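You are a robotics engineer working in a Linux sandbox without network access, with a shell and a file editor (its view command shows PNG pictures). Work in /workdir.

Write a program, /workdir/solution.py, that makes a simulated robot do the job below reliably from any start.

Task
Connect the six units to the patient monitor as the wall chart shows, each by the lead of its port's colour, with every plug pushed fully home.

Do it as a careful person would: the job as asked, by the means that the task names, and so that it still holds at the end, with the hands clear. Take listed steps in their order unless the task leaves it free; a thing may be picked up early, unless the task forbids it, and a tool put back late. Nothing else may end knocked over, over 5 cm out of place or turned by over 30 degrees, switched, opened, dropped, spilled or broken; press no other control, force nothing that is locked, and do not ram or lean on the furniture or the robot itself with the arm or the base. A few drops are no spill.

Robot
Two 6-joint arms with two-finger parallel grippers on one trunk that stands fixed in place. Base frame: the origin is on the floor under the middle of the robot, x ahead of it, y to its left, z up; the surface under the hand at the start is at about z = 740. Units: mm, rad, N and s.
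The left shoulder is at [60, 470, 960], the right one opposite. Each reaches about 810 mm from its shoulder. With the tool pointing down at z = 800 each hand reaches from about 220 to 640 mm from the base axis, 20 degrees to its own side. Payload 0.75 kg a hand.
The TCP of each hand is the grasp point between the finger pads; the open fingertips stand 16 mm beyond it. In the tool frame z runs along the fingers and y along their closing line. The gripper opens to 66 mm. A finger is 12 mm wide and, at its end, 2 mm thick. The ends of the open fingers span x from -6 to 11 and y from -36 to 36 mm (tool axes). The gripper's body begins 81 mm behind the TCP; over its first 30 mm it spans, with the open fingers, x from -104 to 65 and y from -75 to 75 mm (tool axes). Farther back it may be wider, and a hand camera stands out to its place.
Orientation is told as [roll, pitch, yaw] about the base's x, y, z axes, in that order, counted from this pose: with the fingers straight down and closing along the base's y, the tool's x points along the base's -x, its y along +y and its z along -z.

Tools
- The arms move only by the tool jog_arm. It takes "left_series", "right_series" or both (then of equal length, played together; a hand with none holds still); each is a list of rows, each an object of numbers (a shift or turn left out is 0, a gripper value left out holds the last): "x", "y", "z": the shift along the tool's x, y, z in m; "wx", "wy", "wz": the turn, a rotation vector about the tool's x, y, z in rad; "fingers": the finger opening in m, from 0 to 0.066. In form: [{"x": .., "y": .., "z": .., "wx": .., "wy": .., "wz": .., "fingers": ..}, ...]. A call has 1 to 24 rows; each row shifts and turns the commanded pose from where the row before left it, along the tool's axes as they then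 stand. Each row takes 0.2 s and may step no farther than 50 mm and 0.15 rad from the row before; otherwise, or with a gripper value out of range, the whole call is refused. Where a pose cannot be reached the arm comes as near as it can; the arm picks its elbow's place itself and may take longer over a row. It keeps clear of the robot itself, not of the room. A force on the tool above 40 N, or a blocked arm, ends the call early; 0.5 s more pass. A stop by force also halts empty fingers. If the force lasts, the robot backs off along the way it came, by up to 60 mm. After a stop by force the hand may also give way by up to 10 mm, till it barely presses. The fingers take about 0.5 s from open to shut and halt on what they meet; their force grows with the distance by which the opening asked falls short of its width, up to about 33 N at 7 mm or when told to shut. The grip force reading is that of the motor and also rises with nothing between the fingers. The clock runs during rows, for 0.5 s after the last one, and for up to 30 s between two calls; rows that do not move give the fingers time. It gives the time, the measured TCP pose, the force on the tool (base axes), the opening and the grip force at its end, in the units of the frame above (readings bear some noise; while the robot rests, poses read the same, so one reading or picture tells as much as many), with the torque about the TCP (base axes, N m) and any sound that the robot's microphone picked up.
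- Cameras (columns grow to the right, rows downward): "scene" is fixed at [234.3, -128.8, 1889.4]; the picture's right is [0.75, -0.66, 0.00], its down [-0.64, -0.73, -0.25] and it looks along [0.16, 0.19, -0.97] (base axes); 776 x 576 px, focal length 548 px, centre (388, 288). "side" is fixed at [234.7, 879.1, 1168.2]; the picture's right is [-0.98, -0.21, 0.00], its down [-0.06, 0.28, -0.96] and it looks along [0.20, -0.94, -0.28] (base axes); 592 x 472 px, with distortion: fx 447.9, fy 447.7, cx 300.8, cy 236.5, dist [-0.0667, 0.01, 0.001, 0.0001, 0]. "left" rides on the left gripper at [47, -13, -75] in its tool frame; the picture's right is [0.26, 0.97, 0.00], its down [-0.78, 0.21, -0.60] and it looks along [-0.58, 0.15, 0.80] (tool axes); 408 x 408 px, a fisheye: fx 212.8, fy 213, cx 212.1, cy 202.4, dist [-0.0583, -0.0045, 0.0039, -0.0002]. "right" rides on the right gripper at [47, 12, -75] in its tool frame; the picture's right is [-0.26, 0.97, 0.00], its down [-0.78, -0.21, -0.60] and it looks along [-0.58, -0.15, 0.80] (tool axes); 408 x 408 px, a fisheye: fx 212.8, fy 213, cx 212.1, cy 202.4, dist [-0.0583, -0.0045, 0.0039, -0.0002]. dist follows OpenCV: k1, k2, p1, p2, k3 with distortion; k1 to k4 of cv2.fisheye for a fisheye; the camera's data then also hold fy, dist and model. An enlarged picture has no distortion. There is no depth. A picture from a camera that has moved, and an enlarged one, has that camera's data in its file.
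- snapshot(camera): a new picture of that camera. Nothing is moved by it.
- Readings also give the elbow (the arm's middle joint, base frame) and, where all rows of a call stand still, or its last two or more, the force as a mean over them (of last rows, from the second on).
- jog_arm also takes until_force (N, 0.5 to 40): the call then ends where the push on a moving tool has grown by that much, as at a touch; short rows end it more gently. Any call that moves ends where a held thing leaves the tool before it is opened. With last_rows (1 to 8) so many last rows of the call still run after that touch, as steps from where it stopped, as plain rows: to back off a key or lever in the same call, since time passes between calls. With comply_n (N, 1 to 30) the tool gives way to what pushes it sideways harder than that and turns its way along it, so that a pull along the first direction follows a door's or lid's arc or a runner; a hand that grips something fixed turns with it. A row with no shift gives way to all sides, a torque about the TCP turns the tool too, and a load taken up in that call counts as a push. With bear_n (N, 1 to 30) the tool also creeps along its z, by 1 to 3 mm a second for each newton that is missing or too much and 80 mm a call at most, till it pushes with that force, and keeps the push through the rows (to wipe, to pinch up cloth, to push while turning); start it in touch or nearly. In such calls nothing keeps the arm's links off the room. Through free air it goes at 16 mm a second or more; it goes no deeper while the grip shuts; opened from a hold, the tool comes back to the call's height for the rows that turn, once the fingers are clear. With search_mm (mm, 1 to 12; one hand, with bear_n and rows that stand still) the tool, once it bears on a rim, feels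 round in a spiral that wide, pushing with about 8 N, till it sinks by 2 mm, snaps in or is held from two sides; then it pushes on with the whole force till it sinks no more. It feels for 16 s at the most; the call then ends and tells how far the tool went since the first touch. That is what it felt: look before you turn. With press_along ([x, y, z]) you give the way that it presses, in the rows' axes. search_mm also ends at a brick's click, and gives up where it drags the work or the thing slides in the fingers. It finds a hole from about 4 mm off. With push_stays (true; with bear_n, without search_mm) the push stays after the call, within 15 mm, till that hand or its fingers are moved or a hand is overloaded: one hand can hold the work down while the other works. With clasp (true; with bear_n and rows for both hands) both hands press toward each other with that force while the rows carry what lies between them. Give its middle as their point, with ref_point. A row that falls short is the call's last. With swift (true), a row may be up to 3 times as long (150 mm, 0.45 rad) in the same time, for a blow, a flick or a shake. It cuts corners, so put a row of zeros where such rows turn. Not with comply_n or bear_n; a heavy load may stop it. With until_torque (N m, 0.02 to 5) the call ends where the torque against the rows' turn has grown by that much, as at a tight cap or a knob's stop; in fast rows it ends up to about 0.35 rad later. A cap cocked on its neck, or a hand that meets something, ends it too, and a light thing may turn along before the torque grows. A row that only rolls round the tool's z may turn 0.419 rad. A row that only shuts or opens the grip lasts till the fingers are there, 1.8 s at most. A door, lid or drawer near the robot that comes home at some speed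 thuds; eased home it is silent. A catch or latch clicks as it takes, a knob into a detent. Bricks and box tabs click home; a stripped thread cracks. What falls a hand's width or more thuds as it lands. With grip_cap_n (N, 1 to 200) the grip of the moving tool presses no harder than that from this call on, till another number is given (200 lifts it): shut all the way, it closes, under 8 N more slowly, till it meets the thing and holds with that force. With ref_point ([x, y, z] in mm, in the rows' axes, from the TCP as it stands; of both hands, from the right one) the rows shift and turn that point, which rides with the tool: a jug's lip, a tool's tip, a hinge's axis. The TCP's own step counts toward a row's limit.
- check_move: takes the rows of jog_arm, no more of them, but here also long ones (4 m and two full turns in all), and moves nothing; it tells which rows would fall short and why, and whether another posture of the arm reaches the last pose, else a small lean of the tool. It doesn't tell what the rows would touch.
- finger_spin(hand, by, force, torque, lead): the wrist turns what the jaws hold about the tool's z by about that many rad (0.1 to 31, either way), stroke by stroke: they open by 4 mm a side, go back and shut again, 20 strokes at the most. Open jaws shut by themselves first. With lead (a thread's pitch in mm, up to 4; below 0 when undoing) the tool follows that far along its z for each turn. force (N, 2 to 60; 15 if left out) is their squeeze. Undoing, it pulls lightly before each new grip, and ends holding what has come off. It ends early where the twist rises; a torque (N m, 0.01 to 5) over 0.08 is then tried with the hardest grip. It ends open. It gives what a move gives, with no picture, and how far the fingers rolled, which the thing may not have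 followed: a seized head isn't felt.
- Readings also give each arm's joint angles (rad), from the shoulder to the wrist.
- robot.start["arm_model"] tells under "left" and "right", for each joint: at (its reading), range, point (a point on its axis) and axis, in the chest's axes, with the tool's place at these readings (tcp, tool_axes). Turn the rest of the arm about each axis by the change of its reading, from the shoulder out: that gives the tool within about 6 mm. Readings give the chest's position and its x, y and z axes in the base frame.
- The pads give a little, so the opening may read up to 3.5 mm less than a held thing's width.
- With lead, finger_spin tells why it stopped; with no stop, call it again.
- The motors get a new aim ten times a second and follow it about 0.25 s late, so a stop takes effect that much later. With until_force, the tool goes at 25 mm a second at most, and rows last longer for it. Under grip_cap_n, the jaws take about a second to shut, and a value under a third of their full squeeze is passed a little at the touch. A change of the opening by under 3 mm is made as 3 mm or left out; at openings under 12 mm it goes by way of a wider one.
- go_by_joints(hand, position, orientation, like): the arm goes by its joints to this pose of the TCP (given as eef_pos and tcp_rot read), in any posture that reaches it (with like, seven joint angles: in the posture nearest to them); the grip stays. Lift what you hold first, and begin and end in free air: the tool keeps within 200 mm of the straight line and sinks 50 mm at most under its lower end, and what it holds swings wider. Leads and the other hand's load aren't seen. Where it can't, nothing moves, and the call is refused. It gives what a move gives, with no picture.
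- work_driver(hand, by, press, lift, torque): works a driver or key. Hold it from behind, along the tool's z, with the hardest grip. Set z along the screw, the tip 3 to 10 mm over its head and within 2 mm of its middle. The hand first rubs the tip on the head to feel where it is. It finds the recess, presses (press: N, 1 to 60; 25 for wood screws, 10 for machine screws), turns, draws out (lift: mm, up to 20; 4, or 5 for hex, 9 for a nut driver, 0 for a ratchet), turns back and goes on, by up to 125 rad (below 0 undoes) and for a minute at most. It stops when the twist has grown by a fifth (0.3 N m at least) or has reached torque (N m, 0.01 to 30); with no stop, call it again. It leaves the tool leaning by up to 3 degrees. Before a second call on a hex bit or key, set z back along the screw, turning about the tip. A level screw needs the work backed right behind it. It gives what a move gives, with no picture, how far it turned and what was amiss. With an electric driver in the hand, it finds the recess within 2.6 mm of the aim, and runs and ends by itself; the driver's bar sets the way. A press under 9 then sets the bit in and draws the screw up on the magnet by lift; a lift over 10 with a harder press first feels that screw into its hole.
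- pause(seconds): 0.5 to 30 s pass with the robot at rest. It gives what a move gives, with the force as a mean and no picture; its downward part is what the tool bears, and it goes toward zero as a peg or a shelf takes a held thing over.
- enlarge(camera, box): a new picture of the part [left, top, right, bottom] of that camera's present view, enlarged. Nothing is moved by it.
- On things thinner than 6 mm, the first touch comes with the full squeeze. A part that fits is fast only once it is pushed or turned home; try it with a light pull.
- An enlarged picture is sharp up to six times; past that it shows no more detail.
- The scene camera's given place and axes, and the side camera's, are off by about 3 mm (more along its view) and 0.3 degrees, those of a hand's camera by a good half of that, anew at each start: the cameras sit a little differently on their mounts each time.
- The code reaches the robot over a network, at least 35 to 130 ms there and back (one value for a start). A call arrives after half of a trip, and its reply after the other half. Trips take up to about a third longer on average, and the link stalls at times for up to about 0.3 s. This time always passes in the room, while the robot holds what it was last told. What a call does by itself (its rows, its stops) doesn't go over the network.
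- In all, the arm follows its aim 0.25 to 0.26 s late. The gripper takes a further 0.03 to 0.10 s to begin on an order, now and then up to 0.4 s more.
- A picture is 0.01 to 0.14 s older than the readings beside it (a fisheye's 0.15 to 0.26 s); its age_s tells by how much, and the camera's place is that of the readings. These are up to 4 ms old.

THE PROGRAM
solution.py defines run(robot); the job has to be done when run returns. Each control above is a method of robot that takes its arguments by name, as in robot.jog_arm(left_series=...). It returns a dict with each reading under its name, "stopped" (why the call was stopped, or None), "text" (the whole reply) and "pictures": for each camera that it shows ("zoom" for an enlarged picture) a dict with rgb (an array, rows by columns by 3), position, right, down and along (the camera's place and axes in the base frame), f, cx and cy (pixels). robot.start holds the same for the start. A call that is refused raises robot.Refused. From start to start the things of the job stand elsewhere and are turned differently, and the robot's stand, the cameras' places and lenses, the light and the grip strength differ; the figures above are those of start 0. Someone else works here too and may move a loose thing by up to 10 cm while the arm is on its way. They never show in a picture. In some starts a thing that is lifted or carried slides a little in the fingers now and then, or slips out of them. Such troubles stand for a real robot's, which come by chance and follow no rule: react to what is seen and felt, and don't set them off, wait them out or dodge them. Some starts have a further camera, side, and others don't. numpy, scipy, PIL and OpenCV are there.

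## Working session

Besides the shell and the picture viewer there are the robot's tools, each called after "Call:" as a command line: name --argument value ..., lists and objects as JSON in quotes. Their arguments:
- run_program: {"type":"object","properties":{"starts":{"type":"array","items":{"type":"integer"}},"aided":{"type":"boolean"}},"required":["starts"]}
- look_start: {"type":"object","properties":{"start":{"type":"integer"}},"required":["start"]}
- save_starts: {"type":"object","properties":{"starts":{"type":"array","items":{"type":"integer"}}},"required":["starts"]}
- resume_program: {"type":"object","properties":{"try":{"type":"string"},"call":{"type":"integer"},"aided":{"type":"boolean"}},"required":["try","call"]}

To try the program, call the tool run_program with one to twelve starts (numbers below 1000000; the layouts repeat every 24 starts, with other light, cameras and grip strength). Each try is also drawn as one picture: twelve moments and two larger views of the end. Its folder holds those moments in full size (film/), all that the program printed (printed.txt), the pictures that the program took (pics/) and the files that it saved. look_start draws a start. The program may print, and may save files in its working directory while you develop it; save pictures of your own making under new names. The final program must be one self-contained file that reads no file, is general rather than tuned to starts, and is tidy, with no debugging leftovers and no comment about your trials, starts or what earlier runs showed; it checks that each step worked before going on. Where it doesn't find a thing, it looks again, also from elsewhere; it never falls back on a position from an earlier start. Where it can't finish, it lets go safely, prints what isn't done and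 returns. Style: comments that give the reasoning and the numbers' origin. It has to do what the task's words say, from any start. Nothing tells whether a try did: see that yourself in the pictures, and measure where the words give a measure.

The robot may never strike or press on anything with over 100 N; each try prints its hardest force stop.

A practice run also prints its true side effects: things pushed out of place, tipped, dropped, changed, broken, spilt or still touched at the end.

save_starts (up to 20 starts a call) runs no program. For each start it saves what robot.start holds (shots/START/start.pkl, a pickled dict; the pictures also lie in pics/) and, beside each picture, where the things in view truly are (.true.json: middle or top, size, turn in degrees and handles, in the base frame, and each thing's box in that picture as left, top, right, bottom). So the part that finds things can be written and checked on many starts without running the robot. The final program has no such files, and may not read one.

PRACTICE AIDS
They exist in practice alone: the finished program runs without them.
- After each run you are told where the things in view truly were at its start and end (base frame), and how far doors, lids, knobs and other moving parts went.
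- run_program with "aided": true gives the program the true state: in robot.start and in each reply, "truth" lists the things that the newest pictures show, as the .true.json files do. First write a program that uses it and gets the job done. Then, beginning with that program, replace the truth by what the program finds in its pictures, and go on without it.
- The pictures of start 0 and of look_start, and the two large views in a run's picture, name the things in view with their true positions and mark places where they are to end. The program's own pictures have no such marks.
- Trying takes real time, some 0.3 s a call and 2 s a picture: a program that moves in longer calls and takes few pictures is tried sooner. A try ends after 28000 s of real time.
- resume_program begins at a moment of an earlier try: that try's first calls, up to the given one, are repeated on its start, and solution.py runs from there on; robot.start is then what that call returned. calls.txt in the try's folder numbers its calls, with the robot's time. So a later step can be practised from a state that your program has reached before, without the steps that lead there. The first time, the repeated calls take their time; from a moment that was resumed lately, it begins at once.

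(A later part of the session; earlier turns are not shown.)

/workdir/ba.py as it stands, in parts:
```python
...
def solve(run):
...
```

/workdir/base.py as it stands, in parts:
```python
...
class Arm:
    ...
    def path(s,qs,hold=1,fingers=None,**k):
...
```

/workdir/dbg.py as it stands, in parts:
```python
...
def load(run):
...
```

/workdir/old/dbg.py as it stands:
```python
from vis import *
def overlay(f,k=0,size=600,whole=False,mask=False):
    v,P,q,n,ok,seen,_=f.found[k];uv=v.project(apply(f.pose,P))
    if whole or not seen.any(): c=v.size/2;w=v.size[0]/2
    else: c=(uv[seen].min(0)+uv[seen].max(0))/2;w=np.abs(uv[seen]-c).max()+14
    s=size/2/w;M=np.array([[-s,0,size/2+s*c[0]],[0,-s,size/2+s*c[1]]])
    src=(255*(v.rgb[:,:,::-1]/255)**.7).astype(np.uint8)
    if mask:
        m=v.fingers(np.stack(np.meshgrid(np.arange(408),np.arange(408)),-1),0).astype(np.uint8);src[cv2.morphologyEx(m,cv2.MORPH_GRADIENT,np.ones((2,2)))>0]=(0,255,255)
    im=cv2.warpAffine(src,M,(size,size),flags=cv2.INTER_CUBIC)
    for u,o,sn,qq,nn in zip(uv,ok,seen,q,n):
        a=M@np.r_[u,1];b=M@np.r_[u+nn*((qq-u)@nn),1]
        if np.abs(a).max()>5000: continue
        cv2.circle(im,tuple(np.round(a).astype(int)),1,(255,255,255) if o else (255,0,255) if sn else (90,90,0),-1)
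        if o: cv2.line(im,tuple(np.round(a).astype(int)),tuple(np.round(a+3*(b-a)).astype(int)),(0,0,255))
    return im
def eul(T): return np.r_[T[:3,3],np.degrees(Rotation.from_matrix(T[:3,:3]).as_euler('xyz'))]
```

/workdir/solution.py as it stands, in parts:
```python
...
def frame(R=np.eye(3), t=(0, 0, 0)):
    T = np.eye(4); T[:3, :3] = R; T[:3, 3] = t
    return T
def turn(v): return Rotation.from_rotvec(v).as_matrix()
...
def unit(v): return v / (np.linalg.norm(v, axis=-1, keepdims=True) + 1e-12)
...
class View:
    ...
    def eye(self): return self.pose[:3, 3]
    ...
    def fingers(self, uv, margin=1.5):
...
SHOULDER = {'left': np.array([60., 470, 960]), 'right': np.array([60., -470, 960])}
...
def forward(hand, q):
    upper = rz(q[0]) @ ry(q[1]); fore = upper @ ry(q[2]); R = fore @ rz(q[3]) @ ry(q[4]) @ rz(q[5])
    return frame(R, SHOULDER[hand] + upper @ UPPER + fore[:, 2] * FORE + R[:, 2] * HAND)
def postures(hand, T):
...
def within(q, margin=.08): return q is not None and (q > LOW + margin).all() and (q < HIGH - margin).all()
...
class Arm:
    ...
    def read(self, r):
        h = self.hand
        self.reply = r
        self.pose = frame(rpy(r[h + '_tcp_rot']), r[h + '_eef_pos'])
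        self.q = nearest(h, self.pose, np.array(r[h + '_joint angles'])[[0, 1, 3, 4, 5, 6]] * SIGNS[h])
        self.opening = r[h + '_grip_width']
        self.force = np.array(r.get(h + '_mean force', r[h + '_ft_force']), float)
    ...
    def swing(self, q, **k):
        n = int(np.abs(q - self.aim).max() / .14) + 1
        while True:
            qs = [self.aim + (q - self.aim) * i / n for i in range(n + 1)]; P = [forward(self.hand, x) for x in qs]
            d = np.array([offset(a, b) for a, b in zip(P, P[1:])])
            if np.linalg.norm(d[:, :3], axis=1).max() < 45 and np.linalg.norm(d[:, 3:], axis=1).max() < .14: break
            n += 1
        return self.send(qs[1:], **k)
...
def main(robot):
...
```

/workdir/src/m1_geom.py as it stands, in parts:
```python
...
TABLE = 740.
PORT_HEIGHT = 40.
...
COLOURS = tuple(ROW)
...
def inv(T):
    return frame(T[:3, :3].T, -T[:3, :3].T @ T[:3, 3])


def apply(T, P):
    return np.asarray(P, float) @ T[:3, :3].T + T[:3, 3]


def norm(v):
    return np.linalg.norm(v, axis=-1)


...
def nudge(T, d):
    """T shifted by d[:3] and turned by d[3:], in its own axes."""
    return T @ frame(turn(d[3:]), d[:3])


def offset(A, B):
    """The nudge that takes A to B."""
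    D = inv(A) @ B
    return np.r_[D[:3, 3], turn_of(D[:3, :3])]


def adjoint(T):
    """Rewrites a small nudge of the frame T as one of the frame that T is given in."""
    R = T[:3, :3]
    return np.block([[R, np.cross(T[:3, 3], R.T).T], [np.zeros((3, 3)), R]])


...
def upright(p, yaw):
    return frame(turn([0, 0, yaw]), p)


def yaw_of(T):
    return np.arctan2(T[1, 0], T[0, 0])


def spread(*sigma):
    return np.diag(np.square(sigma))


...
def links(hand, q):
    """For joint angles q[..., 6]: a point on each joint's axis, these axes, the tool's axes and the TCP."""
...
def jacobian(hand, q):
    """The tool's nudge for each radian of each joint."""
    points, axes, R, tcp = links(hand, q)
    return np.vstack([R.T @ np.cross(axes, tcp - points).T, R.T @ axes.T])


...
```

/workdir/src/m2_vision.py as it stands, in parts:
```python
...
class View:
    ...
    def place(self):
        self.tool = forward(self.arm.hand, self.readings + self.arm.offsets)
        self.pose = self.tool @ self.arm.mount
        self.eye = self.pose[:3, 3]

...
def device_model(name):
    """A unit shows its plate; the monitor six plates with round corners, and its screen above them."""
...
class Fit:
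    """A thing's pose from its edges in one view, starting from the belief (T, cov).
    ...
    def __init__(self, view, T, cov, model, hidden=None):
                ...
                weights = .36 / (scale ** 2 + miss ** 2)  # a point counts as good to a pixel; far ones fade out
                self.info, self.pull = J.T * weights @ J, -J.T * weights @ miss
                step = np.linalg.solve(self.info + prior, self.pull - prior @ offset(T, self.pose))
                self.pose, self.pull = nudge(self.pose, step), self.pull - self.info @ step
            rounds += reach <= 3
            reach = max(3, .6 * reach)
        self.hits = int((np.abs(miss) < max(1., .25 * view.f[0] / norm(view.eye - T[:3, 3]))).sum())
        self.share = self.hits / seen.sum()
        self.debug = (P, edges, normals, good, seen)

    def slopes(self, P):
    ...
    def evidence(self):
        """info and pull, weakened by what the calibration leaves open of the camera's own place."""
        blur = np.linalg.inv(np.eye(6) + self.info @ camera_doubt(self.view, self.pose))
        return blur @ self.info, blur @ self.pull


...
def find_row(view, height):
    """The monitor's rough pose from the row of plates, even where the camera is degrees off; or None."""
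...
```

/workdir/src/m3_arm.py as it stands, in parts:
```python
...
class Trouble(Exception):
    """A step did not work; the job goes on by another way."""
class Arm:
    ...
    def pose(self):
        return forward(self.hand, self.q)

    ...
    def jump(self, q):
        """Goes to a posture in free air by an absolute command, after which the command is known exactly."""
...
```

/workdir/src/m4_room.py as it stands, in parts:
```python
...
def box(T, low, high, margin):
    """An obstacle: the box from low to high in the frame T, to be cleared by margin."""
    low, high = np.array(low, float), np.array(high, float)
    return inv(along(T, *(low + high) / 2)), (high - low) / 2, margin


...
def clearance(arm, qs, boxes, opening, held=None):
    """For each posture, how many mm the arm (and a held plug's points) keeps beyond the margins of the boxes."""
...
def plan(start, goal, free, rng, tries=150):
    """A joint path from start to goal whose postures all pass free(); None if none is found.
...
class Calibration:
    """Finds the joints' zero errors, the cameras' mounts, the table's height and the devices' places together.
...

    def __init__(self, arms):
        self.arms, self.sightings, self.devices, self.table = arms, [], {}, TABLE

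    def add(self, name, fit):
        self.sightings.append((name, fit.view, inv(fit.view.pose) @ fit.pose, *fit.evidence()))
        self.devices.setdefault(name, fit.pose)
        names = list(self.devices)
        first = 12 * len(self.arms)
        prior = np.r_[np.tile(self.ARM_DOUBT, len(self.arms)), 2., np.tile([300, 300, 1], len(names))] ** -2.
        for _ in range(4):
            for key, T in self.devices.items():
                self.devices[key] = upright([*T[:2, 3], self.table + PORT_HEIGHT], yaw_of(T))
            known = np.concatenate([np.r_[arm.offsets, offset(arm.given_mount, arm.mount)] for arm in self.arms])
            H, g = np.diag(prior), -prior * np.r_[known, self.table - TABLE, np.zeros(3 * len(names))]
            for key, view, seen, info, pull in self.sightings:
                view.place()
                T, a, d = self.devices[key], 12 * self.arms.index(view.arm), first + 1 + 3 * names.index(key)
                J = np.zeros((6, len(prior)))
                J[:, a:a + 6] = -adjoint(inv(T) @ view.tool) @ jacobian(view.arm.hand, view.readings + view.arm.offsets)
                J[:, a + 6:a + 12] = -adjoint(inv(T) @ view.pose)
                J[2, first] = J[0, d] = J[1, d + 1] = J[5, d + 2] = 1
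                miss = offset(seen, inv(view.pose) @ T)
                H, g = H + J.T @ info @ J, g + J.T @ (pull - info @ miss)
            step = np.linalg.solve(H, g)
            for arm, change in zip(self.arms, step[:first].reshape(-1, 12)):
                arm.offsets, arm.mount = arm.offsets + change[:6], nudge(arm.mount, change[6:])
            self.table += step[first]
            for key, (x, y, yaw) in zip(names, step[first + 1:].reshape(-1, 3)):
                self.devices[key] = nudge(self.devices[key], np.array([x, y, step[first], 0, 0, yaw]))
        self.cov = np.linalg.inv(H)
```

```bash
cd /workdir && cat build.py expbase.py dbg.py t1.py show.py
```

```text
import sys,re
mods=sys.argv[1:];out=''
for m in mods:
    s=open(m+'.py').read()
    s=re.sub(r'^from (\w+) import \*\n','',s,flags=re.M)
    out+=s.rstrip('\n')+'\n\n\n'
open('solution.py','w').write(out.rstrip('\n')+'\n')
from arm import *
import pickle
np.set_printoptions(precision=2,suppress=True,linewidth=200)
class Log:
    def __init__(s,robot): s.robot=robot;s.log=[('start',{},robot.start)];s.start=robot.start;s.Refused=robot.Refused
    def __getattr__(s,n):
        def f(**k):
            r=getattr(s.robot,n)(**k);s.log.append((n,k,r));return r
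        return f
    def save(s): pickle.dump(s.log,open('log.pkl','wb'))
def run(robot):
    robot=Log(robot)
    try: main(robot)
    finally: robot.save()
def eul(T): return np.r_[T[:3,3],np.degrees(Rotation.from_matrix(T[:3,:3]).as_euler('xyz'))]
PORTS={'yellow':90,'red':54,'blue':18,'green':-18,'black':-54,'orange':-90}
TIP={'red':9,'blue':9,'yellow':30,'orange':30,'green':13,'black':9.5}
def coarse(v,T,cols,span=90):
    S=0
    sh=np.stack(np.meshgrid(np.arange(-span,span+1,2),np.arange(-span,span+1,2)),-1)
    for c,y in cols.items():
        if c=='black': continue
        m=cv2.blur(likeness(v.rgb,c),(5,5));g=np.array([[0,y+a,b] for a in(-11,11) for b in(-9,9)]);g2=np.array([[0,y+a,b] for a in(-18,0,18) for b in(-17,17)])
        for uv in v.project(apply(T,g)): S=S+v.sample(sh+uv,m)*v.inside(sh+uv)
        for uv in v.project(apply(T,g2)): S=S-.6*v.sample(sh+uv,m)*v.inside(sh+uv)
    b=sh.reshape(-1,2)[cv2.blur(S,(3,3)).argmax()];c=v.project(T[:3,3])
    R=Rotation.align_vectors([v.rays(c+b)],[v.rays(c)])[0].as_matrix()
    return frame(R,v.eye-R@v.eye)@T
def plates(cols,corner): return lambda eye:[(rectangle(y,0,30,26,corner,20),plate_edge(c)) for c,y in cols.items()]
def hide_hand(plug):
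    def hide(v,uv):
        h=v.fingers(uv,2.5)
        if plug is not None:
            T=inv(v.tool@plug);e=apply(T,v.eye);P=apply(T,v.eye+100*v.rays(uv))
            h|=hits_box(e,P,np.zeros(3),BODY+1.2)|hits_box(e,P,np.array([-30.,0,0]),np.array([18,5,5]))
        return h
    return hide
GRIP=frame(rpy([0,-np.pi/4,0]),[-3,0,11.5])   # tool in plug frame
import os;os.environ['OMP_NUM_THREADS']='1'
import sys,pickle;sys.path.insert(0,'/workdir/src')
from m4_room import *
from mont import mont
np.set_printoptions(precision=2,suppress=True,linewidth=220)
def overlay(f,size=600,whole=False,mask=False):
    v=f.view
    if not hasattr(f,'debug'): return cv2.resize(v.rgb[::-1,::-1,::-1].astype(np.uint8),(size,size))
    P,q,n,ok,seen=f.debug;uv=v.project(apply(f.pose,P))
    if whole or not seen.any(): c=v.size/2;w=v.size[0]/2
    else: c=(uv[seen].min(0)+uv[seen].max(0))/2;w=np.abs(uv[seen]-c).max()+14
    s=size/2/w;M=np.array([[-s,0,size/2+s*c[0]],[0,-s,size/2+s*c[1]]])
    src=(255*(v.rgb[:,:,::-1]/255)**.7).astype(np.uint8)
    if mask:
        m=v.behind_fingers(np.stack(np.meshgrid(np.arange(408),np.arange(408)),-1),0).astype(np.uint8);src[cv2.morphologyEx(m,cv2.MORPH_GRADIENT,np.ones((2,2)))>0]=(0,255,255)
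    im=cv2.warpAffine(src,M,(size,size),flags=cv2.INTER_CUBIC)
    for u,o,sn,qq,nn in zip(uv,ok,seen,q,n):
        a=M@np.r_[u,1];b=M@np.r_[u+nn*((qq-u)@nn),1]
        if np.abs(a).max()>5000: continue
        cv2.circle(im,tuple(np.round(a).astype(int)),1,(255,255,255) if o else (255,0,255) if sn else (90,90,0),-1)
        if o: cv2.line(im,tuple(np.round(a).astype(int)),tuple(np.round(a+3*(b-a)).astype(int)),(0,0,255))
    return im
def eul(T): return np.r_[T[:3,3],np.degrees(Rotation.from_matrix(T[:3,:3]).as_euler('xyz'))]
def fromeul(e): return frame(Rotation.from_euler('xyz',np.radians(e[3:])).as_matrix(),e[:3])
def load(run):
    log=pickle.load(open(f'/workdir/runs/{run}/log.pkl','rb'))
    class R: start=log[0][2]
    A={h:Arm(R,h) for h in('left','right')};V={}
    for i,(n,k,r) in enumerate(log):
        if not isinstance(r,dict): continue
        for h in A:
            if h+'_series' in k or k.get('hand')==h: A[h].read(r)
        if n in('snapshot','enlarge') and k['camera'] in A: V[i]=View(list(r['pictures'].values())[0],A[k['camera']])
    return log,A,V
from dbg import *
import time
for run in sys.argv[1:]:
    log,A,V=load(run);C=Calibration(list(A.values()));ims=[];t=time.time()
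    for i,v in V.items():
        v.place();T=find_row(v,780)
        if T is None: continue
        f=Fit(v,T,spread(8,4,4,.08,.08,.08),device_model('monitor'))
        ok=f.share>.7 and f.hits>150
        print(i,v.arm.hand,f.hits,'%.2f'%f.share,eul(f.pose),ok)
        if ok: C.add('monitor',f)
        if len(ims)<8: ims.append(overlay(f,450))
    print(time.time()-t,C.table,eul(C.devices['monitor']))
    for a in A.values(): print(np.degrees(a.offsets),eul(inv(a.given_mount)@a.mount))
    for k,v,seen,info,pull in C.sightings:
        v.place();d=offset(seen,inv(v.pose)@C.devices[k]);print('   ',d*[1,1,1,57,57,57],'%.1f'%(d@info@d))
mont(ims,4,'v/a.png')
import sys,pickle,cv2,numpy as np
from mont import mont
def show(run,idx=None,cols=4,w=408,out='v/a.png',kind=None):
    log=pickle.load(open(f'runs/{run}/log.pkl','rb'));ims=[]
    for i,(n,k,r) in enumerate(log):
        if i==0 or not isinstance(r,dict) or (idx is not None and i not in idx): continue
        for name,c in r.get('pictures',{}).items():
            if kind and name!=kind: continue
            im=c['rgb'][:,:,::-1]
            if k.get('camera') in('left','right'): im=im[::-1,::-1]
            im=cv2.resize(im,(w,w*im.shape[0]//im.shape[1]),interpolation=cv2.INTER_CUBIC);cv2.putText(im,str(i),(5,20),0,.7,(0,255,255),2);ims.append(im)
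    mont(ims,cols,out)
if __name__=='__main__':
    show(sys.argv[1],eval(sys.argv[2]),int(sys.argv[3]),int(sys.argv[4]),kind=sys.argv[5] if len(sys.argv)>5 else None)
```

```bash
cd /workdir && cat old/e1.py mont.py && ls runs shots/0 shots/0/pics && cat shots/0/pics/000_scene.true.json | head -c 1500
```

```text
from expbase import *
def pick(robot,A,col,T):
    G=T@GRIP
    A.go(shifted(G,[0,0,150]),fingers=36)
    A.line(shifted(G,[0,0,25]-25*T[:3,0]),hold=2)
    v=A.view(T[:3,3],45)
    m=likeness(v.rgb,col)>.5;m=cv2.erode(m.astype(np.uint8),np.ones((25,25)))
    n,lab,st,cen=cv2.connectedComponentsWithStats(m);c=min(cen[1:],key=lambda c:np.linalg.norm(c-v.project(T[:3,3])))
    d=v.rays(c);T=frame(T[:3,:3],v.eye+d*np.linalg.norm(T[:3,3]-v.eye))
    f=fit([v],T,plug_parts(col),(5,3,2,1.3,.8,.5,.4),[8,8,8,.06,.06,.1],hide=hide_hand(None))
    print('table',len(robot.log)-1,f.hits,f.seen,eul(f.pose),f.sigma*[1,1,1,57,57,57])
    T=f.pose;G=T@GRIP
    A.line(shifted(G,[0,0,12]),hold=1);print('err',eul(inv(shifted(G,[0,0,12]))@A.pose))
    v2=A.view(T[:3,3],25)
    f=fit([v2],T,plug_parts(col),(3,2,1.3,.8,.5,.4),[3,3,3,.03,.03,.03],hide=hide_hand(None))
    print('table',len(robot.log)-1,f.hits,f.seen,eul(f.pose),f.sigma*[1,1,1,57,57,57])
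    T=f.pose;G=T@GRIP
    A.line(G,step=4);print('err',eul(inv(G)@A.pose))
    H=inv(A.pose)@T
    A.send([],hold=5,fingers=0);print('shut',A.opening)
    A.line(shifted(A.pose,[0,0,50]))
    v=A.view(apply(A.pose,H[:3,3]),25)
    f=fit([v],v.tool@H,plug_parts(col),(3,2,1.3,.8,.5,.4),[2,2,2,.03,.06,.03])
    print('hand',len(robot.log)-1,f.hits,f.seen,eul(GRIP@H),eul(GRIP@inv(v.tool)@f.pose),f.sigma*[1,1,1,57,57,57])
    return inv(v.tool)@f.pose
def say(robot,A,P,H,tag):
    print(tag,len(robot.log)-1,eul(inv(P)@A.pose@H),'F',P[:3,:3].T@A.force,A.opening,A.reply['stopped'],[l for l in A.reply['text'].split('\n') if not l.startswith(('left_','right_','time','chest'))])
def main(robot):
    L=Arm(robot,'left');Rr=Arm(robot,'right')
    Rr.go(frame(DOWN,[250,-400,1100]))
    A=L;col='blue'
    M=upright(543.3,35,780,np.radians(-10.1))
    port=lambda M:M@frame(t=[0,PORTS[col],0])
    H=pick(robot,A,col,upright(462,337,747,np.radians(69)))
    at=lambda gap,y=0,z=0:port(M)@frame(t=[-14-TIP[col]-gap,y,z])@inv(H)
    A.line(shifted(A.pose,[-60,0,30]));A.go(shifted(at(80),[0,0,30]))
    for k,gap in enumerate((60,30,12,4,4)):
        A.line(at(gap),hold=2);say(robot,A,port(M),H,'at')
        v=A.view(port(M)[:3,3],75)
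        if k==0: M=coarse(v,M,PORTS)
        f=fit([v],M,plates(PORTS,4.5),(4,2.5,1.5,1,.5,.5) if k<2 else (2,1,.5,.5),[10,10,10,.1,.1,.1] if k<2 else [2,2,2,.02,.02,.02],hide=hide_hand(H));M=f.pose
        print('mon',len(robot.log)-1,f.hits,f.seen,eul(M),f.sigma*[1,1,1,57,57,57]);say(robot,A,port(M),H,'  now')
    A.line(at(3));say(robot,A,port(M),H,'at')
    # push on in 2 mm steps
    for i in range(22):
        T=shifted(forward(A.hand,A.aim),2*M[:3,0]);ok=A.send([nearest(A.hand,T,A.aim)],hold=2);say(robot,A,port(M),H,'push')
        if i%3==0: A.view(port(M)[:3,3],50)
        if not ok or -(M[:3,0]@A.force)>32: break
    A.view(port(M)[:3,3],50)
    c=robot.start['pictures']['side']
    robot.snapshot(camera='side')
    print(A.reply['text'])
    A.send([],hold=4,fingers=30);A.view(port(M)[:3,3],50)
    A.line(A.pose@frame(t=[0,0,-50]));A.view(port(M)[:3,3],50)
import sys, numpy as np, cv2
def mont(ims, cols, out, w=None):
    if w: ims=[cv2.resize(i,(w,int(i.shape[0]*w/i.shape[1])),interpolation=cv2.INTER_AREA if w<i.shape[1] else cv2.INTER_CUBIC) for i in ims]
    H=max(i.shape[0] for i in ims); W=max(i.shape[1] for i in ims)
    rows=(len(ims)+cols-1)//cols
    M=np.zeros((rows*H,cols*W,3),np.uint8)
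    for k,i in enumerate(ims):
        M[k//cols*H:k//cols*H+i.shape[0],k%cols*W:k%cols*W+i.shape[1]]=i
    cv2.imwrite(out,M)
if __name__=='__main__':
    out,cols,w=sys.argv[1],int(sys.argv[2]),int(sys.argv[3])
    mont([cv2.imread(f) for f in sys.argv[4:]],cols,out,w or None)
runs:
002_start1
004_start0
005_start0
006_start0
006_start17
007_start0
008_start0
009_start0
010_start0
010_start5
011_start0
011_start3
011_start8

shots/0:
pics
start.pkl

shots/0/pics:
000_left.json
000_left.png
000_left.true.json
000_right.json
000_right.png
000_right.true.json
000_scene.json
000_scene.png
000_scene.true.json
000_side.json
000_side.png
000_side.true.json
{"time_s": 0.0, "things": [{"name": "red lead", "centre": [367.0, 210.0, 743.0], "corners": [[369.0, 319.0, 747.0], [318.0, 136.0, 742.0], [395.0, 139.0, 742.0], [414.0, 313.0, 747.0]], "top_z": 747.0, "box": [306, 217, 367, 305]}, {"name": "red plug", "centre": [372.0, 341.0, 747.0], "size": [18.0, 14.0, 49.0], "yaw": -7.0, "tilt": 90, "foot_top_z": [740.0, 754.0]}, {"name": "red plug", "centre": [417.0, 335.0, 747.0], "size": [18.0, 14.0, 49.0], "yaw": -7.0, "tilt": 90, "foot_top_z": [740.0, 754.0], "box": [307, 200, 322, 218]}, {"name": "blue lead", "centre": [457.0, 209.0, 744.0], "corners": [[454.0, 318.0, 747.0], [424.0, 127.0, 743.0], [459.0, 121.0, 746.0], [497.0, 302.0, 747.0]], "top_z": 747.0, "box": [332, 198, 393, 277]}, {"name": "blue plug", "centre": [462.0, 339.0, 747.0], "size": [18.0, 14.0, 49.0], "yaw": -21.0, "tilt": 90, "foot_top_z": [740.0, 754.0], "box": [323, 186, 335, 206]}, {"name": "blue plug", "centre": [505.0, 323.0, 747.0], "size": [18.0, 14.0, 49.0], "yaw": -21.0, "tilt": 90, "foot_top_z": [740.0, 754.0], "box": [343, 179, 354, 199]}, {"name": "yellow lead", "centre": [385.0, 20.0, 743.0], "corners":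 [[353.0, 84.0, 747.0], [375.0, -34.0, 742.0], [407.0, -32.0, 742.0], [399.0, 90.0, 747.0]], "top_z": 747.0, "box": [367, 295, 422, 347]}, {"name": "yellow plug", "centre": [348.0, 116.0, 747.0], "size": [18.0, 14.0, 70.0], "yaw": 8.0, "tilt": 90, "foot_top_z": [740.0, 754.0], "box": [342, 290, 368, 313]}, {"name": "yellow plug", "centre": [394.0, 123
```

View /workdir/start0/pics/000_scene.png

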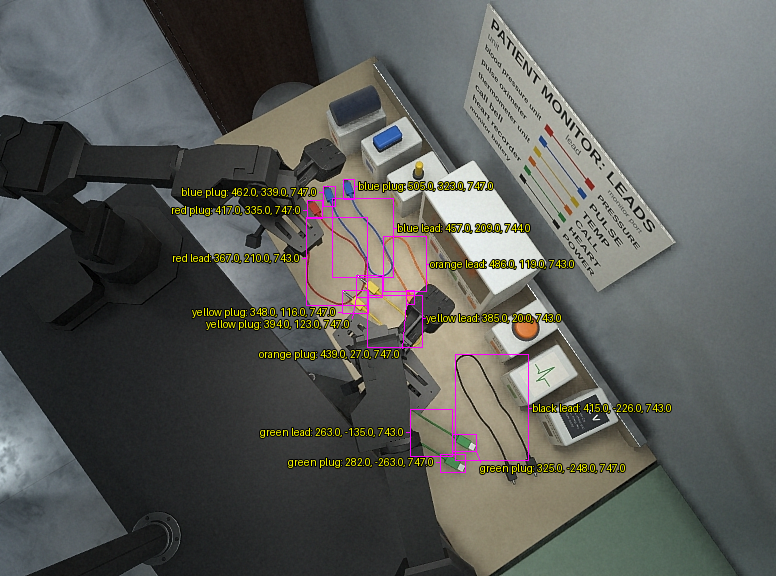

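View /workdir/start0/pics/000_side.png

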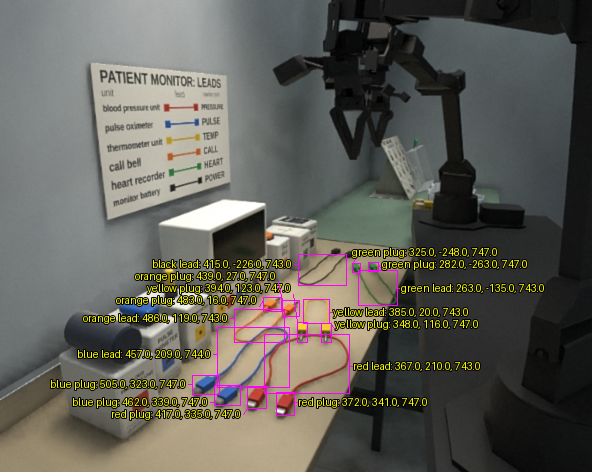

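```bash
cd /workdir && mkdir -p exp && cat > build.py <<'EOF'
"""python3 build.py            -> final solution.py
   python3 build.py EXP        -> src + exp/log.py + exp/EXP.py (EXP defines main(robot))"""
import sys,re,glob
files=sorted(glob.glob('src/m*.py'))
if len(sys.argv)>1: files+=['exp/log.py']+['exp/%s.py'%e for e in sys.argv[1:]]
out=''
for f in files:
    s=open(f).read()
    s=re.sub(r'^from (\w+) import \*\n+','',s,flags=re.M)
    if len(sys.argv)==1: s=re.sub(r'^.*# DEV\n','',s,flags=re.M)
    out+=s.rstrip('\n')+'\n\n\n'
open('solution.py','w').write(out.rstrip('\n')+'\n')
compile(out,'solution.py','exec')
print(len(out.split('\n')),'lines')
EOF
cat > exp/log.py <<'EOF'
import pickle,time,traceback,os,io
np.set_printoptions(precision=2,suppress=True,linewidth=200)
class Log:
    def __init__(s,robot): s.robot=robot;s.log=[('start',{},robot.start)];s.start=robot.start;s.Refused=robot.Refused;s.t=0
    def __getattr__(s,n):
        if n.startswith('__'): raise AttributeError(n)
        def f(**k):
            t=time.time();r=getattr(s.robot,n)(**k);s.t+=time.time()-t;s.log.append((n,k,r));return r
        return f
    def save(s): pickle.dump(s.log,open('log.pkl','wb'))
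ROBOT=None
def run(robot):
    global ROBOT
    ROBOT=robot=Log(robot);t=time.time()
    try: main(robot)
    finally:
        robot.save();print('calls',len(robot.log)-1,'real %.0f s, in calls %.0f s'%(time.time()-t,robot.t))
def eul(T): return np.r_[T[:3,3],np.degrees(Rotation.from_matrix(T[:3,:3]).as_euler('xyz'))]
def fromeul(e): return frame(Rotation.from_euler('xyz',np.radians(e[3:])).as_matrix(),e[:3])
def N(): return len(ROBOT.log)-1
def note(*a):
    print(N(),*a)
EOF
cat > src/m5_scene.py <<'EOF'
from m4_room import *

# ---------------------------------------------------------------- the bench
STAND = box(np.eye(4), [-400, -610, 0], [182, 610, 834], 8)  # the slab that carries the arms
PARK = np.array([1., -.25, .95, 0., 1.45, 0.])               # drawn back, clear of the bench and of the other arm


def sight_pose(arm, eye, target, towards, roll):
    """The tool pose that puts the camera at eye and the target in the direction towards (tool axes)."""
    line = unit(target - eye)
    level = unit(np.cross([0, 0, 1], line))
    R = turn(roll * line) @ Rotation.align_vectors([line, level], [unit(towards), [0, 1, 0]], [1e4, 1])[0].as_matrix()
    return frame(R, eye - R @ arm.mount[:3, 3])


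class Bench:
    """What is known of the monitor and the units, and moves that keep clear of them."""

    def __init__(self, robot):
        self.arms = [Arm(robot, hand) for hand in SHOULDER]
        self.calibration = Calibration(self.arms)
        self.devices = self.calibration.devices
        self.rng = np.random.default_rng(1)

    @property
    def table(self):
        return self.calibration.table

    def obstacles(self, arm, margin):
        boxes = [STAND, box(np.eye(4), [-100, -900, 0], [1200, 900, self.table], margin)]
        if 'monitor' not in self.devices:
            return boxes + [box(np.eye(4), [440, -900, 0], [1200, 900, 960], margin)]
        monitor = self.devices['monitor']
        boxes += [box(monitor, [0, -121, -40], [112, 121, 172], margin), box(monitor, [130, -900, -40], [400, 900, 900], 0)]
        if all(colour in self.devices for colour in COLOURS):
            return boxes + [box(self.devices[colour], [0, -35, -40], [112, 35, 112], margin) for colour in COLOURS]
        return boxes + [box(monitor, [-50, -700, -40], [200, 700, 112], margin)]

    def free(self, arm, margin):
        boxes = self.obstacles(arm, margin)
        return lambda qs: arm.within(qs, .05) & (clearance(arm, qs, boxes, arm.opening) > 0)

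    def travel(self, arm, q, margin=25):
        route = plan(arm.q, q, self.free(arm, margin), self.rng)
        if route is None:
            raise Trouble(f'no free way for the {arm.hand} arm')
        arm.swing(route, rest=2)

    def park(self, arm):
        self.travel(arm, PARK * [-.0 * arm.side, 1, 1, 1, 1, 1])

    def viewpoints(self, arm, target, low, high, count, margin, roll=.3):
        """Postures from which the camera, somewhere in the box low to high, sees the target past the fingers."""
        options = []
        for _ in range(count):
            towards = np.array([self.rng.uniform(-.4, 0), self.rng.uniform(-.25, .25), 1])
            T = sight_pose(arm, self.rng.uniform(low, high), target, towards, self.rng.uniform(-roll, roll))
            options += [q for q in arm.postures(T) if abs(q[4]) > .25]
        options = np.reshape(options, (-1, 6))
        return options[self.free(arm, margin)(options)] if len(options) else options
EOF
cat > t2.py <<'EOF'
from dbg import *
from m5_scene import *
class R: start=pickle.load(open('shots/0/start.pkl','rb'))
B=Bench(R)
for a in B.arms:
    q=PARK*[0,1,1,1,1,1];print(eul(forward(a.hand,q)),forward(a.hand,q)[:3,2],a.q)
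    import time;t=time.time()
    v=B.viewpoints(a,np.array([520,20,830.]),[200,-100,950],[300,100,1080],100,40);print(len(v),time.time()-t);print(v[:8])
for s in range(24):
    R.start=pickle.load(open(f'shots/{s}/start.pkl','rb'));B=Bench(R);o=[]
    for a in B.arms:
        v=View(a.lens,a);T=find_row(v,780);o+=[a.pose[:3,3].round(),None if T is None else eul(T)[[0,1,2,5]].round()]
    print(s,*o)
EOF
python3 t2.py
```

```text
[ 403.91  470.   1385.52  180.     56.81  180.  ] [ 0.84  0.   -0.55] [-0.87  0.06  1.35 -0.    1.75 -0.86]
168 0.06908440589904785
[[-1.27  0.08  2.03  1.19  0.65 -1.81]
 [-1.27  0.08  2.03 -1.95 -0.65  1.33]
 [-1.35  0.47  1.5   0.98  1.08 -1.85]
 [-1.35  0.47  1.5  -2.16 -1.08  1.29]
 [-1.36  0.72  1.08  1.08  1.38 -1.51]
 [-1.36  0.72  1.08 -2.06 -1.38  1.63]
 [-1.24  0.38  1.41  0.82  1.31 -1.18]
 [-1.24  0.38  1.41 -2.32 -1.31  1.96]]
[ 403.91 -470.   1385.52  180.     56.81  180.  ] [ 0.84  0.   -0.55] [1.07 0.41 0.85 0.   1.9  1.06]
169 0.07198548316955566
[[ 1.27  0.97  0.51 -0.69  1.48  1.24]
 [ 1.27  0.97  0.51  2.45 -1.48 -1.9 ]
 [ 1.15  0.27  1.62 -0.65  0.7   1.46]
 [ 1.15  0.27  1.62  2.49 -0.7  -1.68]
 [ 1.25  0.72  0.91 -0.91  1.49  1.14]
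 [ 1.25  0.72  0.91  2.23 -1.49 -2.  ]
 [ 1.2   0.55  1.4  -0.84  1.02  1.33]
 [ 1.2   0.55  1.4   2.3  -1.02 -1.82]]
0 [ 301.  187. 1105.] None [ 280.  -70. 1104.] None
1 [ 302.  184. 1105.] None [ 283.  -53. 1103.] None
2 [ 277.   80. 1103.] None [ 260. -124. 1103.] None
3 [ 264.  120. 1104.] None [ 271. -100. 1103.] None
4 [ 298.  191. 1104.] None [ 278.  -78. 1127.] None
5 [ 308.  172. 1127.] None [ 278.  -77. 1103.] None
6 [ 278.  219. 1144.] None [ 284.  -49. 1103.] None
7 [ 262.  122. 1104.] None [ 274.  -88. 1104.] None
8 [ 265.  115. 1104.] None [ 270. -101. 1104.] None
9 [ 273.   93. 1125.] None [ 297. -192. 1104.] None
10 [ 286.   41. 1103.] None [ 300. -291. 1128.] None
11 [ 281.   65. 1103.] None [ 256. -133. 1132.] None
12 [ 268.  110. 1104.] None [ 309. -171. 1104.] None
13 [ 277.   82. 1104.] [543.  47. 762.   4.] [ 266. -112. 1104.] None
14 [ 277.   83. 1104.] None [ 272.  -95. 1103.] None
15 [ 298.  191. 1104.] None [ 281.  -68. 1103.] None
16 [ 309.  172. 1104.] None [ 278.  -78. 1103.] None
17 [ 300.  470. 1156.] None [ 319. -311. 1180.] None
18 [ 289.  204. 1105.] None [ 278.  -77. 1103.] None
19 [ 278.  220. 1129.] None [ 301. -471. 1157.] None
20 [ 274.   92. 1103.] None [ 313. -163. 1104.] None
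21 [ 268.  109. 1140.] None [ 273.  -91. 1103.] None
22 [ 272.  319. 1197.] None [ 287.  -32. 1103.] None
23 [ 359.  285. 1105.] None [ 285.  -42. 1103.] None
```

```bash
cd /workdir && python3 - <<'EOF'
s=open('src/m4_room.py').read()
a=s.index("    def __init__(self, arms):\n        self.arms, self.sightings")
s=s[:a]+'''    def __init__(self, arms):
        self.arms, self.sightings, self.devices, self.table = arms, [], {}, TABLE
        self.cov = spread(*np.tile(self.ARM_DOUBT, len(arms)), 2.)

    def slopes(self, name, arm, q):
        """How the device's pose as seen from posture q changes with each unknown."""
        T, tool = self.devices[name], forward(arm.hand, q)
        first = 12 * len(self.arms)
        a, d = 12 * self.arms.index(arm), first + 1 + 3 * list(self.devices).index(name)
        J = np.zeros((6, first + 1 + 3 * len(self.devices)))
        J[:, a:a + 6] = -adjoint(inv(T) @ tool) @ jacobian(arm.hand, q)
        J[:, a + 6:a + 12] = -adjoint(inv(T) @ tool @ arm.mount)
        J[2, first] = J[0, d] = J[1, d + 1] = J[5, d + 2] = 1
        return J

    def doubt(self, name, arm, q):
        J = self.slopes(name, arm, q)
        return J @ self.cov @ J.T

    def add(self, name, fit):
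        self.sightings.append((name, fit.view, inv(fit.view.pose) @ fit.pose, *fit.evidence()))
        self.devices.setdefault(name, fit.pose)
        first, count = 12 * len(self.arms), len(self.devices)
        prior = np.r_[np.tile(self.ARM_DOUBT, len(self.arms)), 2., np.tile([300, 300, 1], count)] ** -2.
        for _ in range(4):
            for key, T in self.devices.items():
                self.devices[key] = upright([*T[:2, 3], self.table + PORT_HEIGHT], yaw_of(T))
            known = np.concatenate([np.r_[arm.offsets, offset(arm.given_mount, arm.mount)] for arm in self.arms])
            H, g = np.diag(prior), -prior * np.r_[known, self.table - TABLE, np.zeros(3 * count)]
            for key, view, seen, info, pull in self.sightings:
                view.place()
                J = self.slopes(key, view.arm, view.readings + view.arm.offsets)
                miss = offset(seen, inv(view.pose) @ self.devices[key])
                H, g = H + J.T @ info @ J, g + J.T @ (pull - info @ miss)
            step = np.linalg.solve(H, g)
            for arm, change in zip(self.arms, step[:first].reshape(-1, 12)):
                arm.offsets, arm.mount = arm.offsets + change[:6], nudge(arm.mount, change[6:])
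            self.table += step[first]
            for key, (x, y, yaw) in zip(list(self.devices), step[first + 1:].reshape(-1, 3)):
                self.devices[key] = nudge(self.devices[key], np.array([x, y, step[first], 0, 0, yaw]))
        self.cov = np.linalg.inv(H)
'''
open('src/m4_room.py','w').write(s)
s=open('src/m2_vision.py').read()
s=s.replace("        self.debug = (P, edges, normals, good, seen)\n","        self.debug = (P, edges, normals, good, seen)  # DEV\n")
open('src/m2_vision.py','w').write(s)
EOF
cat > src/m5_scene.py <<'EOF'
from m4_room import *

# ---------------------------------------------------------------- the bench
STAND = box(np.eye(4), [-400, -610, 0], [182, 610, 834], 8)  # the slab that carries the arms
PARK = np.array([0., -.55, 1.75, 0., 1.5, 0.])               # drawn back, clear of the bench and of the other arm


def sight_pose(arm, eye, target, towards, roll):
    """The tool pose that puts the camera at eye and the target in the direction towards (tool axes)."""
    line = unit(target - eye)
    level = unit(np.cross([0, 0, 1], line))
    R = turn(roll * line) @ Rotation.align_vectors([line, level], [unit(towards), [0, 1, 0]], [1e4, 1])[0].as_matrix()
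    return frame(R, eye - R @ arm.mount[:3, 3])


class Bench:
    """What is known of the monitor and the units, and moves that keep clear of them."""

    def __init__(self, robot):
        self.arms = [Arm(robot, hand) for hand in SHOULDER]
        self.calibration = Calibration(self.arms)
        self.devices = self.calibration.devices
        self.rng = np.random.default_rng(1)

    @property
    def table(self):
        return self.calibration.table

    def obstacles(self, arm, margin):
        boxes = [STAND, box(np.eye(4), [-100, -900, 0], [1200, 900, self.table], margin)]
        if 'monitor' not in self.devices:
            return boxes + [box(np.eye(4), [440, -900, 0], [1200, 900, 960], margin)]
        monitor = self.devices['monitor']
        boxes += [box(monitor, [0, -121, -40], [112, 121, 172], margin), box(monitor, [130, -900, -40], [400, 900, 900], 0)]
        if all(colour in self.devices for colour in COLOURS):
            return boxes + [box(self.devices[colour], [0, -35, -40], [112, 35, 112], margin) for colour in COLOURS]
        return boxes + [box(monitor, [-50, -700, -40], [200, 700, 112], margin)]

    def free(self, arm, margin):
        boxes = self.obstacles(arm, margin)
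        return lambda qs: arm.within(qs, .05) & (clearance(arm, qs, boxes, arm.opening) > 0)

    def travel(self, arm, q, margin=25):
        route = plan(arm.q, q, self.free(arm, margin), self.rng)
        if route is None:
            raise Trouble(f'no free way for the {arm.hand} arm')
        arm.swing(route, rest=3)

    def park(self, arm):
        self.travel(arm, PARK)

    def viewpoints(self, arm, target, low, high, count, margin, roll=.3):
        """Postures from which the camera, somewhere in the box low to high, sees the target past the fingers."""
        options = []
        for _ in range(count):
            towards = np.array([self.rng.uniform(-.35, -.05), self.rng.uniform(-.25, .25), 1])
            T = sight_pose(arm, self.rng.uniform(low, high), target, towards, self.rng.uniform(-roll, roll))
            options += [q for q in arm.postures(T) if abs(q[4]) > .25]
        options = np.reshape(options, (-1, 6))
        return options[self.free(arm, margin)(options)] if len(options) else options

    def calibrate(self, arm, wanted=7):
        """Sights the monitor from the postures that tell most about the arm's errors."""
        count = 0
        for _ in range(2 * wanted):
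            if count < 2:
                target = apply(self.devices['monitor'], [0, 0, 50]) if self.devices else np.array([520., 0, 820])
                options = self.viewpoints(arm, target, [170, -120, 960], [260, 120, 1060], 20, 70)
                q = min(options, key=lambda q: norm(q - arm.q) - 3 * np.sign(q[4]))
            else:
                monitor = self.devices['monitor']
                target = apply(monitor, [0, 0, 55])
                options = self.viewpoints(arm, target, target + [-330, -230, 30], target + [-170, 230, 220], 80, 50, 1.)
                precision = np.linalg.inv(spread(.7, .7, .7, .003, .003, .003))
                q = max(options, key=lambda q: np.linalg.slogdet(
                    np.eye(6) + precision @ self.calibration.doubt('monitor', arm, q))[1] - .1 * norm(q - arm.q))
            self.travel(arm, q, 45)
            view = arm.view(target, 220 if count == 0 else 160)
            guess = find_row(view, self.table + PORT_HEIGHT)
            if guess is None:
                note('no row')  # DEV
                continue
            fit = Fit(view, guess, spread(8, 4, 4, .07, .07, .07), device_model('monitor'))
            note(arm.hand, q, fit.hits, '%.2f' % fit.share, eul(fit.pose))  # DEV
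            if fit.share > .7 and fit.hits > 200:
                self.calibration.add('monitor', fit)
                note('     ', np.degrees(arm.offsets), eul(self.devices['monitor']), self.table)  # DEV
                count += 1
                if count == wanted:
                    return
        if count < 4:
            raise Trouble('the monitor was not found')
EOF
cat > exp/e4.py <<'EOF'
def main(robot):
    B=Bench(robot)
    for a in B.arms:
        a.jump(PARK);note(a.hand,a.readings-a.aim)
    for a in B.arms:
        B.calibrate(a)
        M=B.devices['monitor']
        for y in (260,400):
            tg=apply(M,[0,a.side*y,0])
            o=B.viewpoints(a,tg,tg+[-280,-30,150],tg+[-220,30,200],20,30,.1);B.travel(a,min(o,key=lambda q:norm(q-a.q)-3*np.sign(q[4])));a.view(tg,170);a.view()
        for y in (450,150):
            tg=np.array([390,a.side*y,740.])
            o=B.viewpoints(a,tg,tg+[-110,-20,310],tg+[-70,20,350],20,30,.1);B.travel(a,min(o,key=lambda q:norm(q-a.q)-3*np.sign(q[4])));a.view(tg,230);a.view()
        B.park(a)
    C=B.calibration
    for k,v,seen,info,pull in C.sightings:
        v.place();d=offset(seen,inv(v.pose)@C.devices[k]);print('   ',d*[1,1,1,57,57,57],'%.1f'%(d@info@d))
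    print(np.sqrt(np.diag(C.cov))[:24].reshape(2,12)*np.r_[[57]*6,1,1,1,57,57,57])
    pickle.dump(([(a.offsets,a.mount) for a in B.arms],C.table,C.devices),open('cal.pkl','wb'))
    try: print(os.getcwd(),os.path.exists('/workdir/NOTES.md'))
    except Exception as e: print(e)
EOF
python3 -c "
from dbg import *
from m5_scene import *
print(eul(forward('left',PARK)),links('left',PARK)[0])
class R: start=pickle.load(open('shots/0/start.pkl','rb'))
B=Bench(R);print(B.free(B.arms[0],25)(PARK))
"; python3 build.py e4
```

```text
[ 318.94  470.   1175.    180.     25.3   180.  ] [[  60.    470.    960.  ]
 [  60.    470.    960.  ]
 [ -46.04  470.   1246.88]
 [ 233.57  470.   1355.59]
 [ 233.57  470.   1355.59]
 [ 233.57  470.   1355.59]]
[ True]
907 lines
```

```bash
cd /workdir && sed -i 's/PARK = np.array(\[0., -.55, 1.75, 0., 1.5, 0.\]) /PARK = np.array([0., -.45, 1.75, 0., 1.5, 0.]) /' src/m5_scene.py && python3 -c "
from dbg import *
from m5_scene import *
print(eul(forward('left',PARK)),links('left',PARK)[0][2:4])
"; python3 build.py e4
```

```text
[ 339.11  470.   1148.08  180.     19.57  180.  ] [[ -16.87  470.   1256.04]
 [ 272.2   470.   1336.29]]
907 lines
```

Call:
run_program --starts '[0]'

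```text
start 0: the program crashed; ended at 94 s after 63 calls; force stops 0; side effects: none; picture: runs/012_start0/film.png
truly, at the start (base frame, mm): red lead middle [367.0, 210.0, 743.0]; red plug middle [372.0, 341.0, 747.0], turned -7.0 degrees; red plug middle [417.0, 335.0, 747.0], turned -7.0 degrees; blue lead middle [457.0, 209.0, 744.0]; blue plug middle [462.0, 339.0, 747.0], turned -21.0 degrees; blue plug middle [505.0, 323.0, 747.0], turned -21.0 degrees; yellow lead middle [385.0, 20.0, 743.0]; yellow plug middle [348.0, 116.0, 747.0], turned 8.0 degrees; yellow plug middle [394.0, 123.0, 747.0], turned 8.0 degrees; orange lead middle [486.0, 119.0, 743.0]; orange plug middle [439.0, 27.0, 747.0], turned 166.0 degrees; orange plug middle [483.0, 16.0, 747.0], turned 166.0 degrees; green lead middle [263.0, -135.0, 743.0]; green plug middle [282.0, -263.0, 747.0], turned -161.0 degrees; green plug middle [325.0, -248.0, 747.0], turned -161.0 degrees; black lead middle [415.0, -226.0, 743.0]
truly, at the end (base frame, mm): red lead middle [367.0, 210.0, 743.0]; red plug middle [372.0, 341.0, 747.0], turned -7.0 degrees; red plug middle [417.0, 335.0, 747.0], turned -7.0 degrees; blue lead middle [457.0, 209.0, 744.0]; blue plug middle [462.0, 339.0, 747.0], turned -21.0 degrees; blue plug middle [505.0, 323.0, 747.0], turned -21.0 degrees; yellow lead middle [385.0, 20.0, 743.0]; yellow plug middle [348.0, 116.0, 747.0], turned 8.0 degrees; yellow plug middle [394.0, 123.0, 747.0], turned 8.0 degrees; orange lead middle [486.0, 119.0, 743.0]; orange plug middle [439.0, 27.0, 747.0], turned 166.0 degrees; orange plug middle [483.0, 16.0, 747.0], turned 166.0 degrees; green lead middle [263.0, -135.0, 743.0]; green plug middle [282.0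, -263.0, 747.0], turned -161.0 degrees; green plug middle [325.0, -248.0, 747.0], turned -161.0 degrees; black lead middle [415.0, -226.0, 743.0]
1 left [-0.    0.02 -0.   -0.    0.01 -0.  ]
2 right [ 0.    0.02  0.    0.    0.   -0.  ]
4 left [-1.19  0.19  1.59  0.64  1.18 -1.21] 382 0.81 [539.53  12.7  784.87   0.67  -1.91 -13.13]
4       [-0.   -0.38 -0.26 -2.15  0.76  0.94] [526.08  12.85 779.48   0.     0.   -13.04] 739.475839515143
6 left [-1.25  0.17  1.77  0.73  0.79 -1.3 ] 459 0.97 [530.12  13.91 784.1   -0.03  -0.96 -12.93]
6       [ 0.   -0.31 -0.05 -1.41  3.06 -2.95] [532.55  39.09 778.77   0.     0.    -8.73] 738.7709809065602
9 left [-0.68  0.08  2.55 -2.9   0.6   1.96] 484 0.99 [538.15  26.88 790.88  -1.41  -0.52  -9.55]
9       [-0.   -0.37  0.41 -1.17  1.94 -2.19] [532.11  32.89 779.05   0.     0.   -10.1 ] 739.0532327210988
12 left [-0.82 -0.01  2.44 -0.33 -0.6   1.22] 414 0.89 [532.54  31.99 779.5    0.12   0.27  -9.94]
12       [ 0.   -0.44  0.47 -1.16  1.93 -2.23] [531.62  32.54 779.4    0.     0.   -10.02] 739.4003803193832
15 no row
17 left [-1.44  0.75  1.09 -2.27 -1.56  0.43] 417 0.87 [532.88  33.99 780.48   0.07  -0.15 -10.09]
17       [ 0.   -0.34  0.34 -1.17  1.98 -2.22] [531.45  33.08 779.9    0.     0.   -10.02] 739.8973390172641
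19 left [-1.46  1.04  0.73 -2.02 -1.59  2.14] 468 0.93 [530.19  33.11 780.32  -0.05   0.16 -10.18]
19       [-0.   -0.35  0.35 -1.17  1.99 -2.22] [531.37  33.06 779.88   0.     0.   -10.03] 739.881017703521
22 left [-0.4   0.01  2.17 -1.45  0.57  0.81] 488 0.97 [530.75  32.1  779.61  -0.21   0.01 -10.11]
22       [ 0.   -0.31  0.29 -1.16  1.98 -2.21] [531.35  32.71 780.03   0.     0.   -10.04] 740.0298776041603
37 no row
39 no row
41 no row
43 no row
45 no row
47 no row
49 no row
51 no row
53 no row
55 no row
57 no row
59 no row
61 no row
63 no row
calls 63 real 74 s, in calls 71 s
Traceback (most recent call last):
  File "solution.py", line 874, in run
    try: main(robot)
         ~~~~^^^^^^^
  File "solution.py", line 889, in main
    B.calibrate(a)
    ~~~~~~~~~~~^^^
  File "solution.py", line 857, in calibrate
    raise Trouble('the monitor was not found')
<run_path>.Trouble: the monitor was not found
```

```bash
cd /workdir && python3 show.py 012_start0 None 6 300
```

```text
(no output)
```

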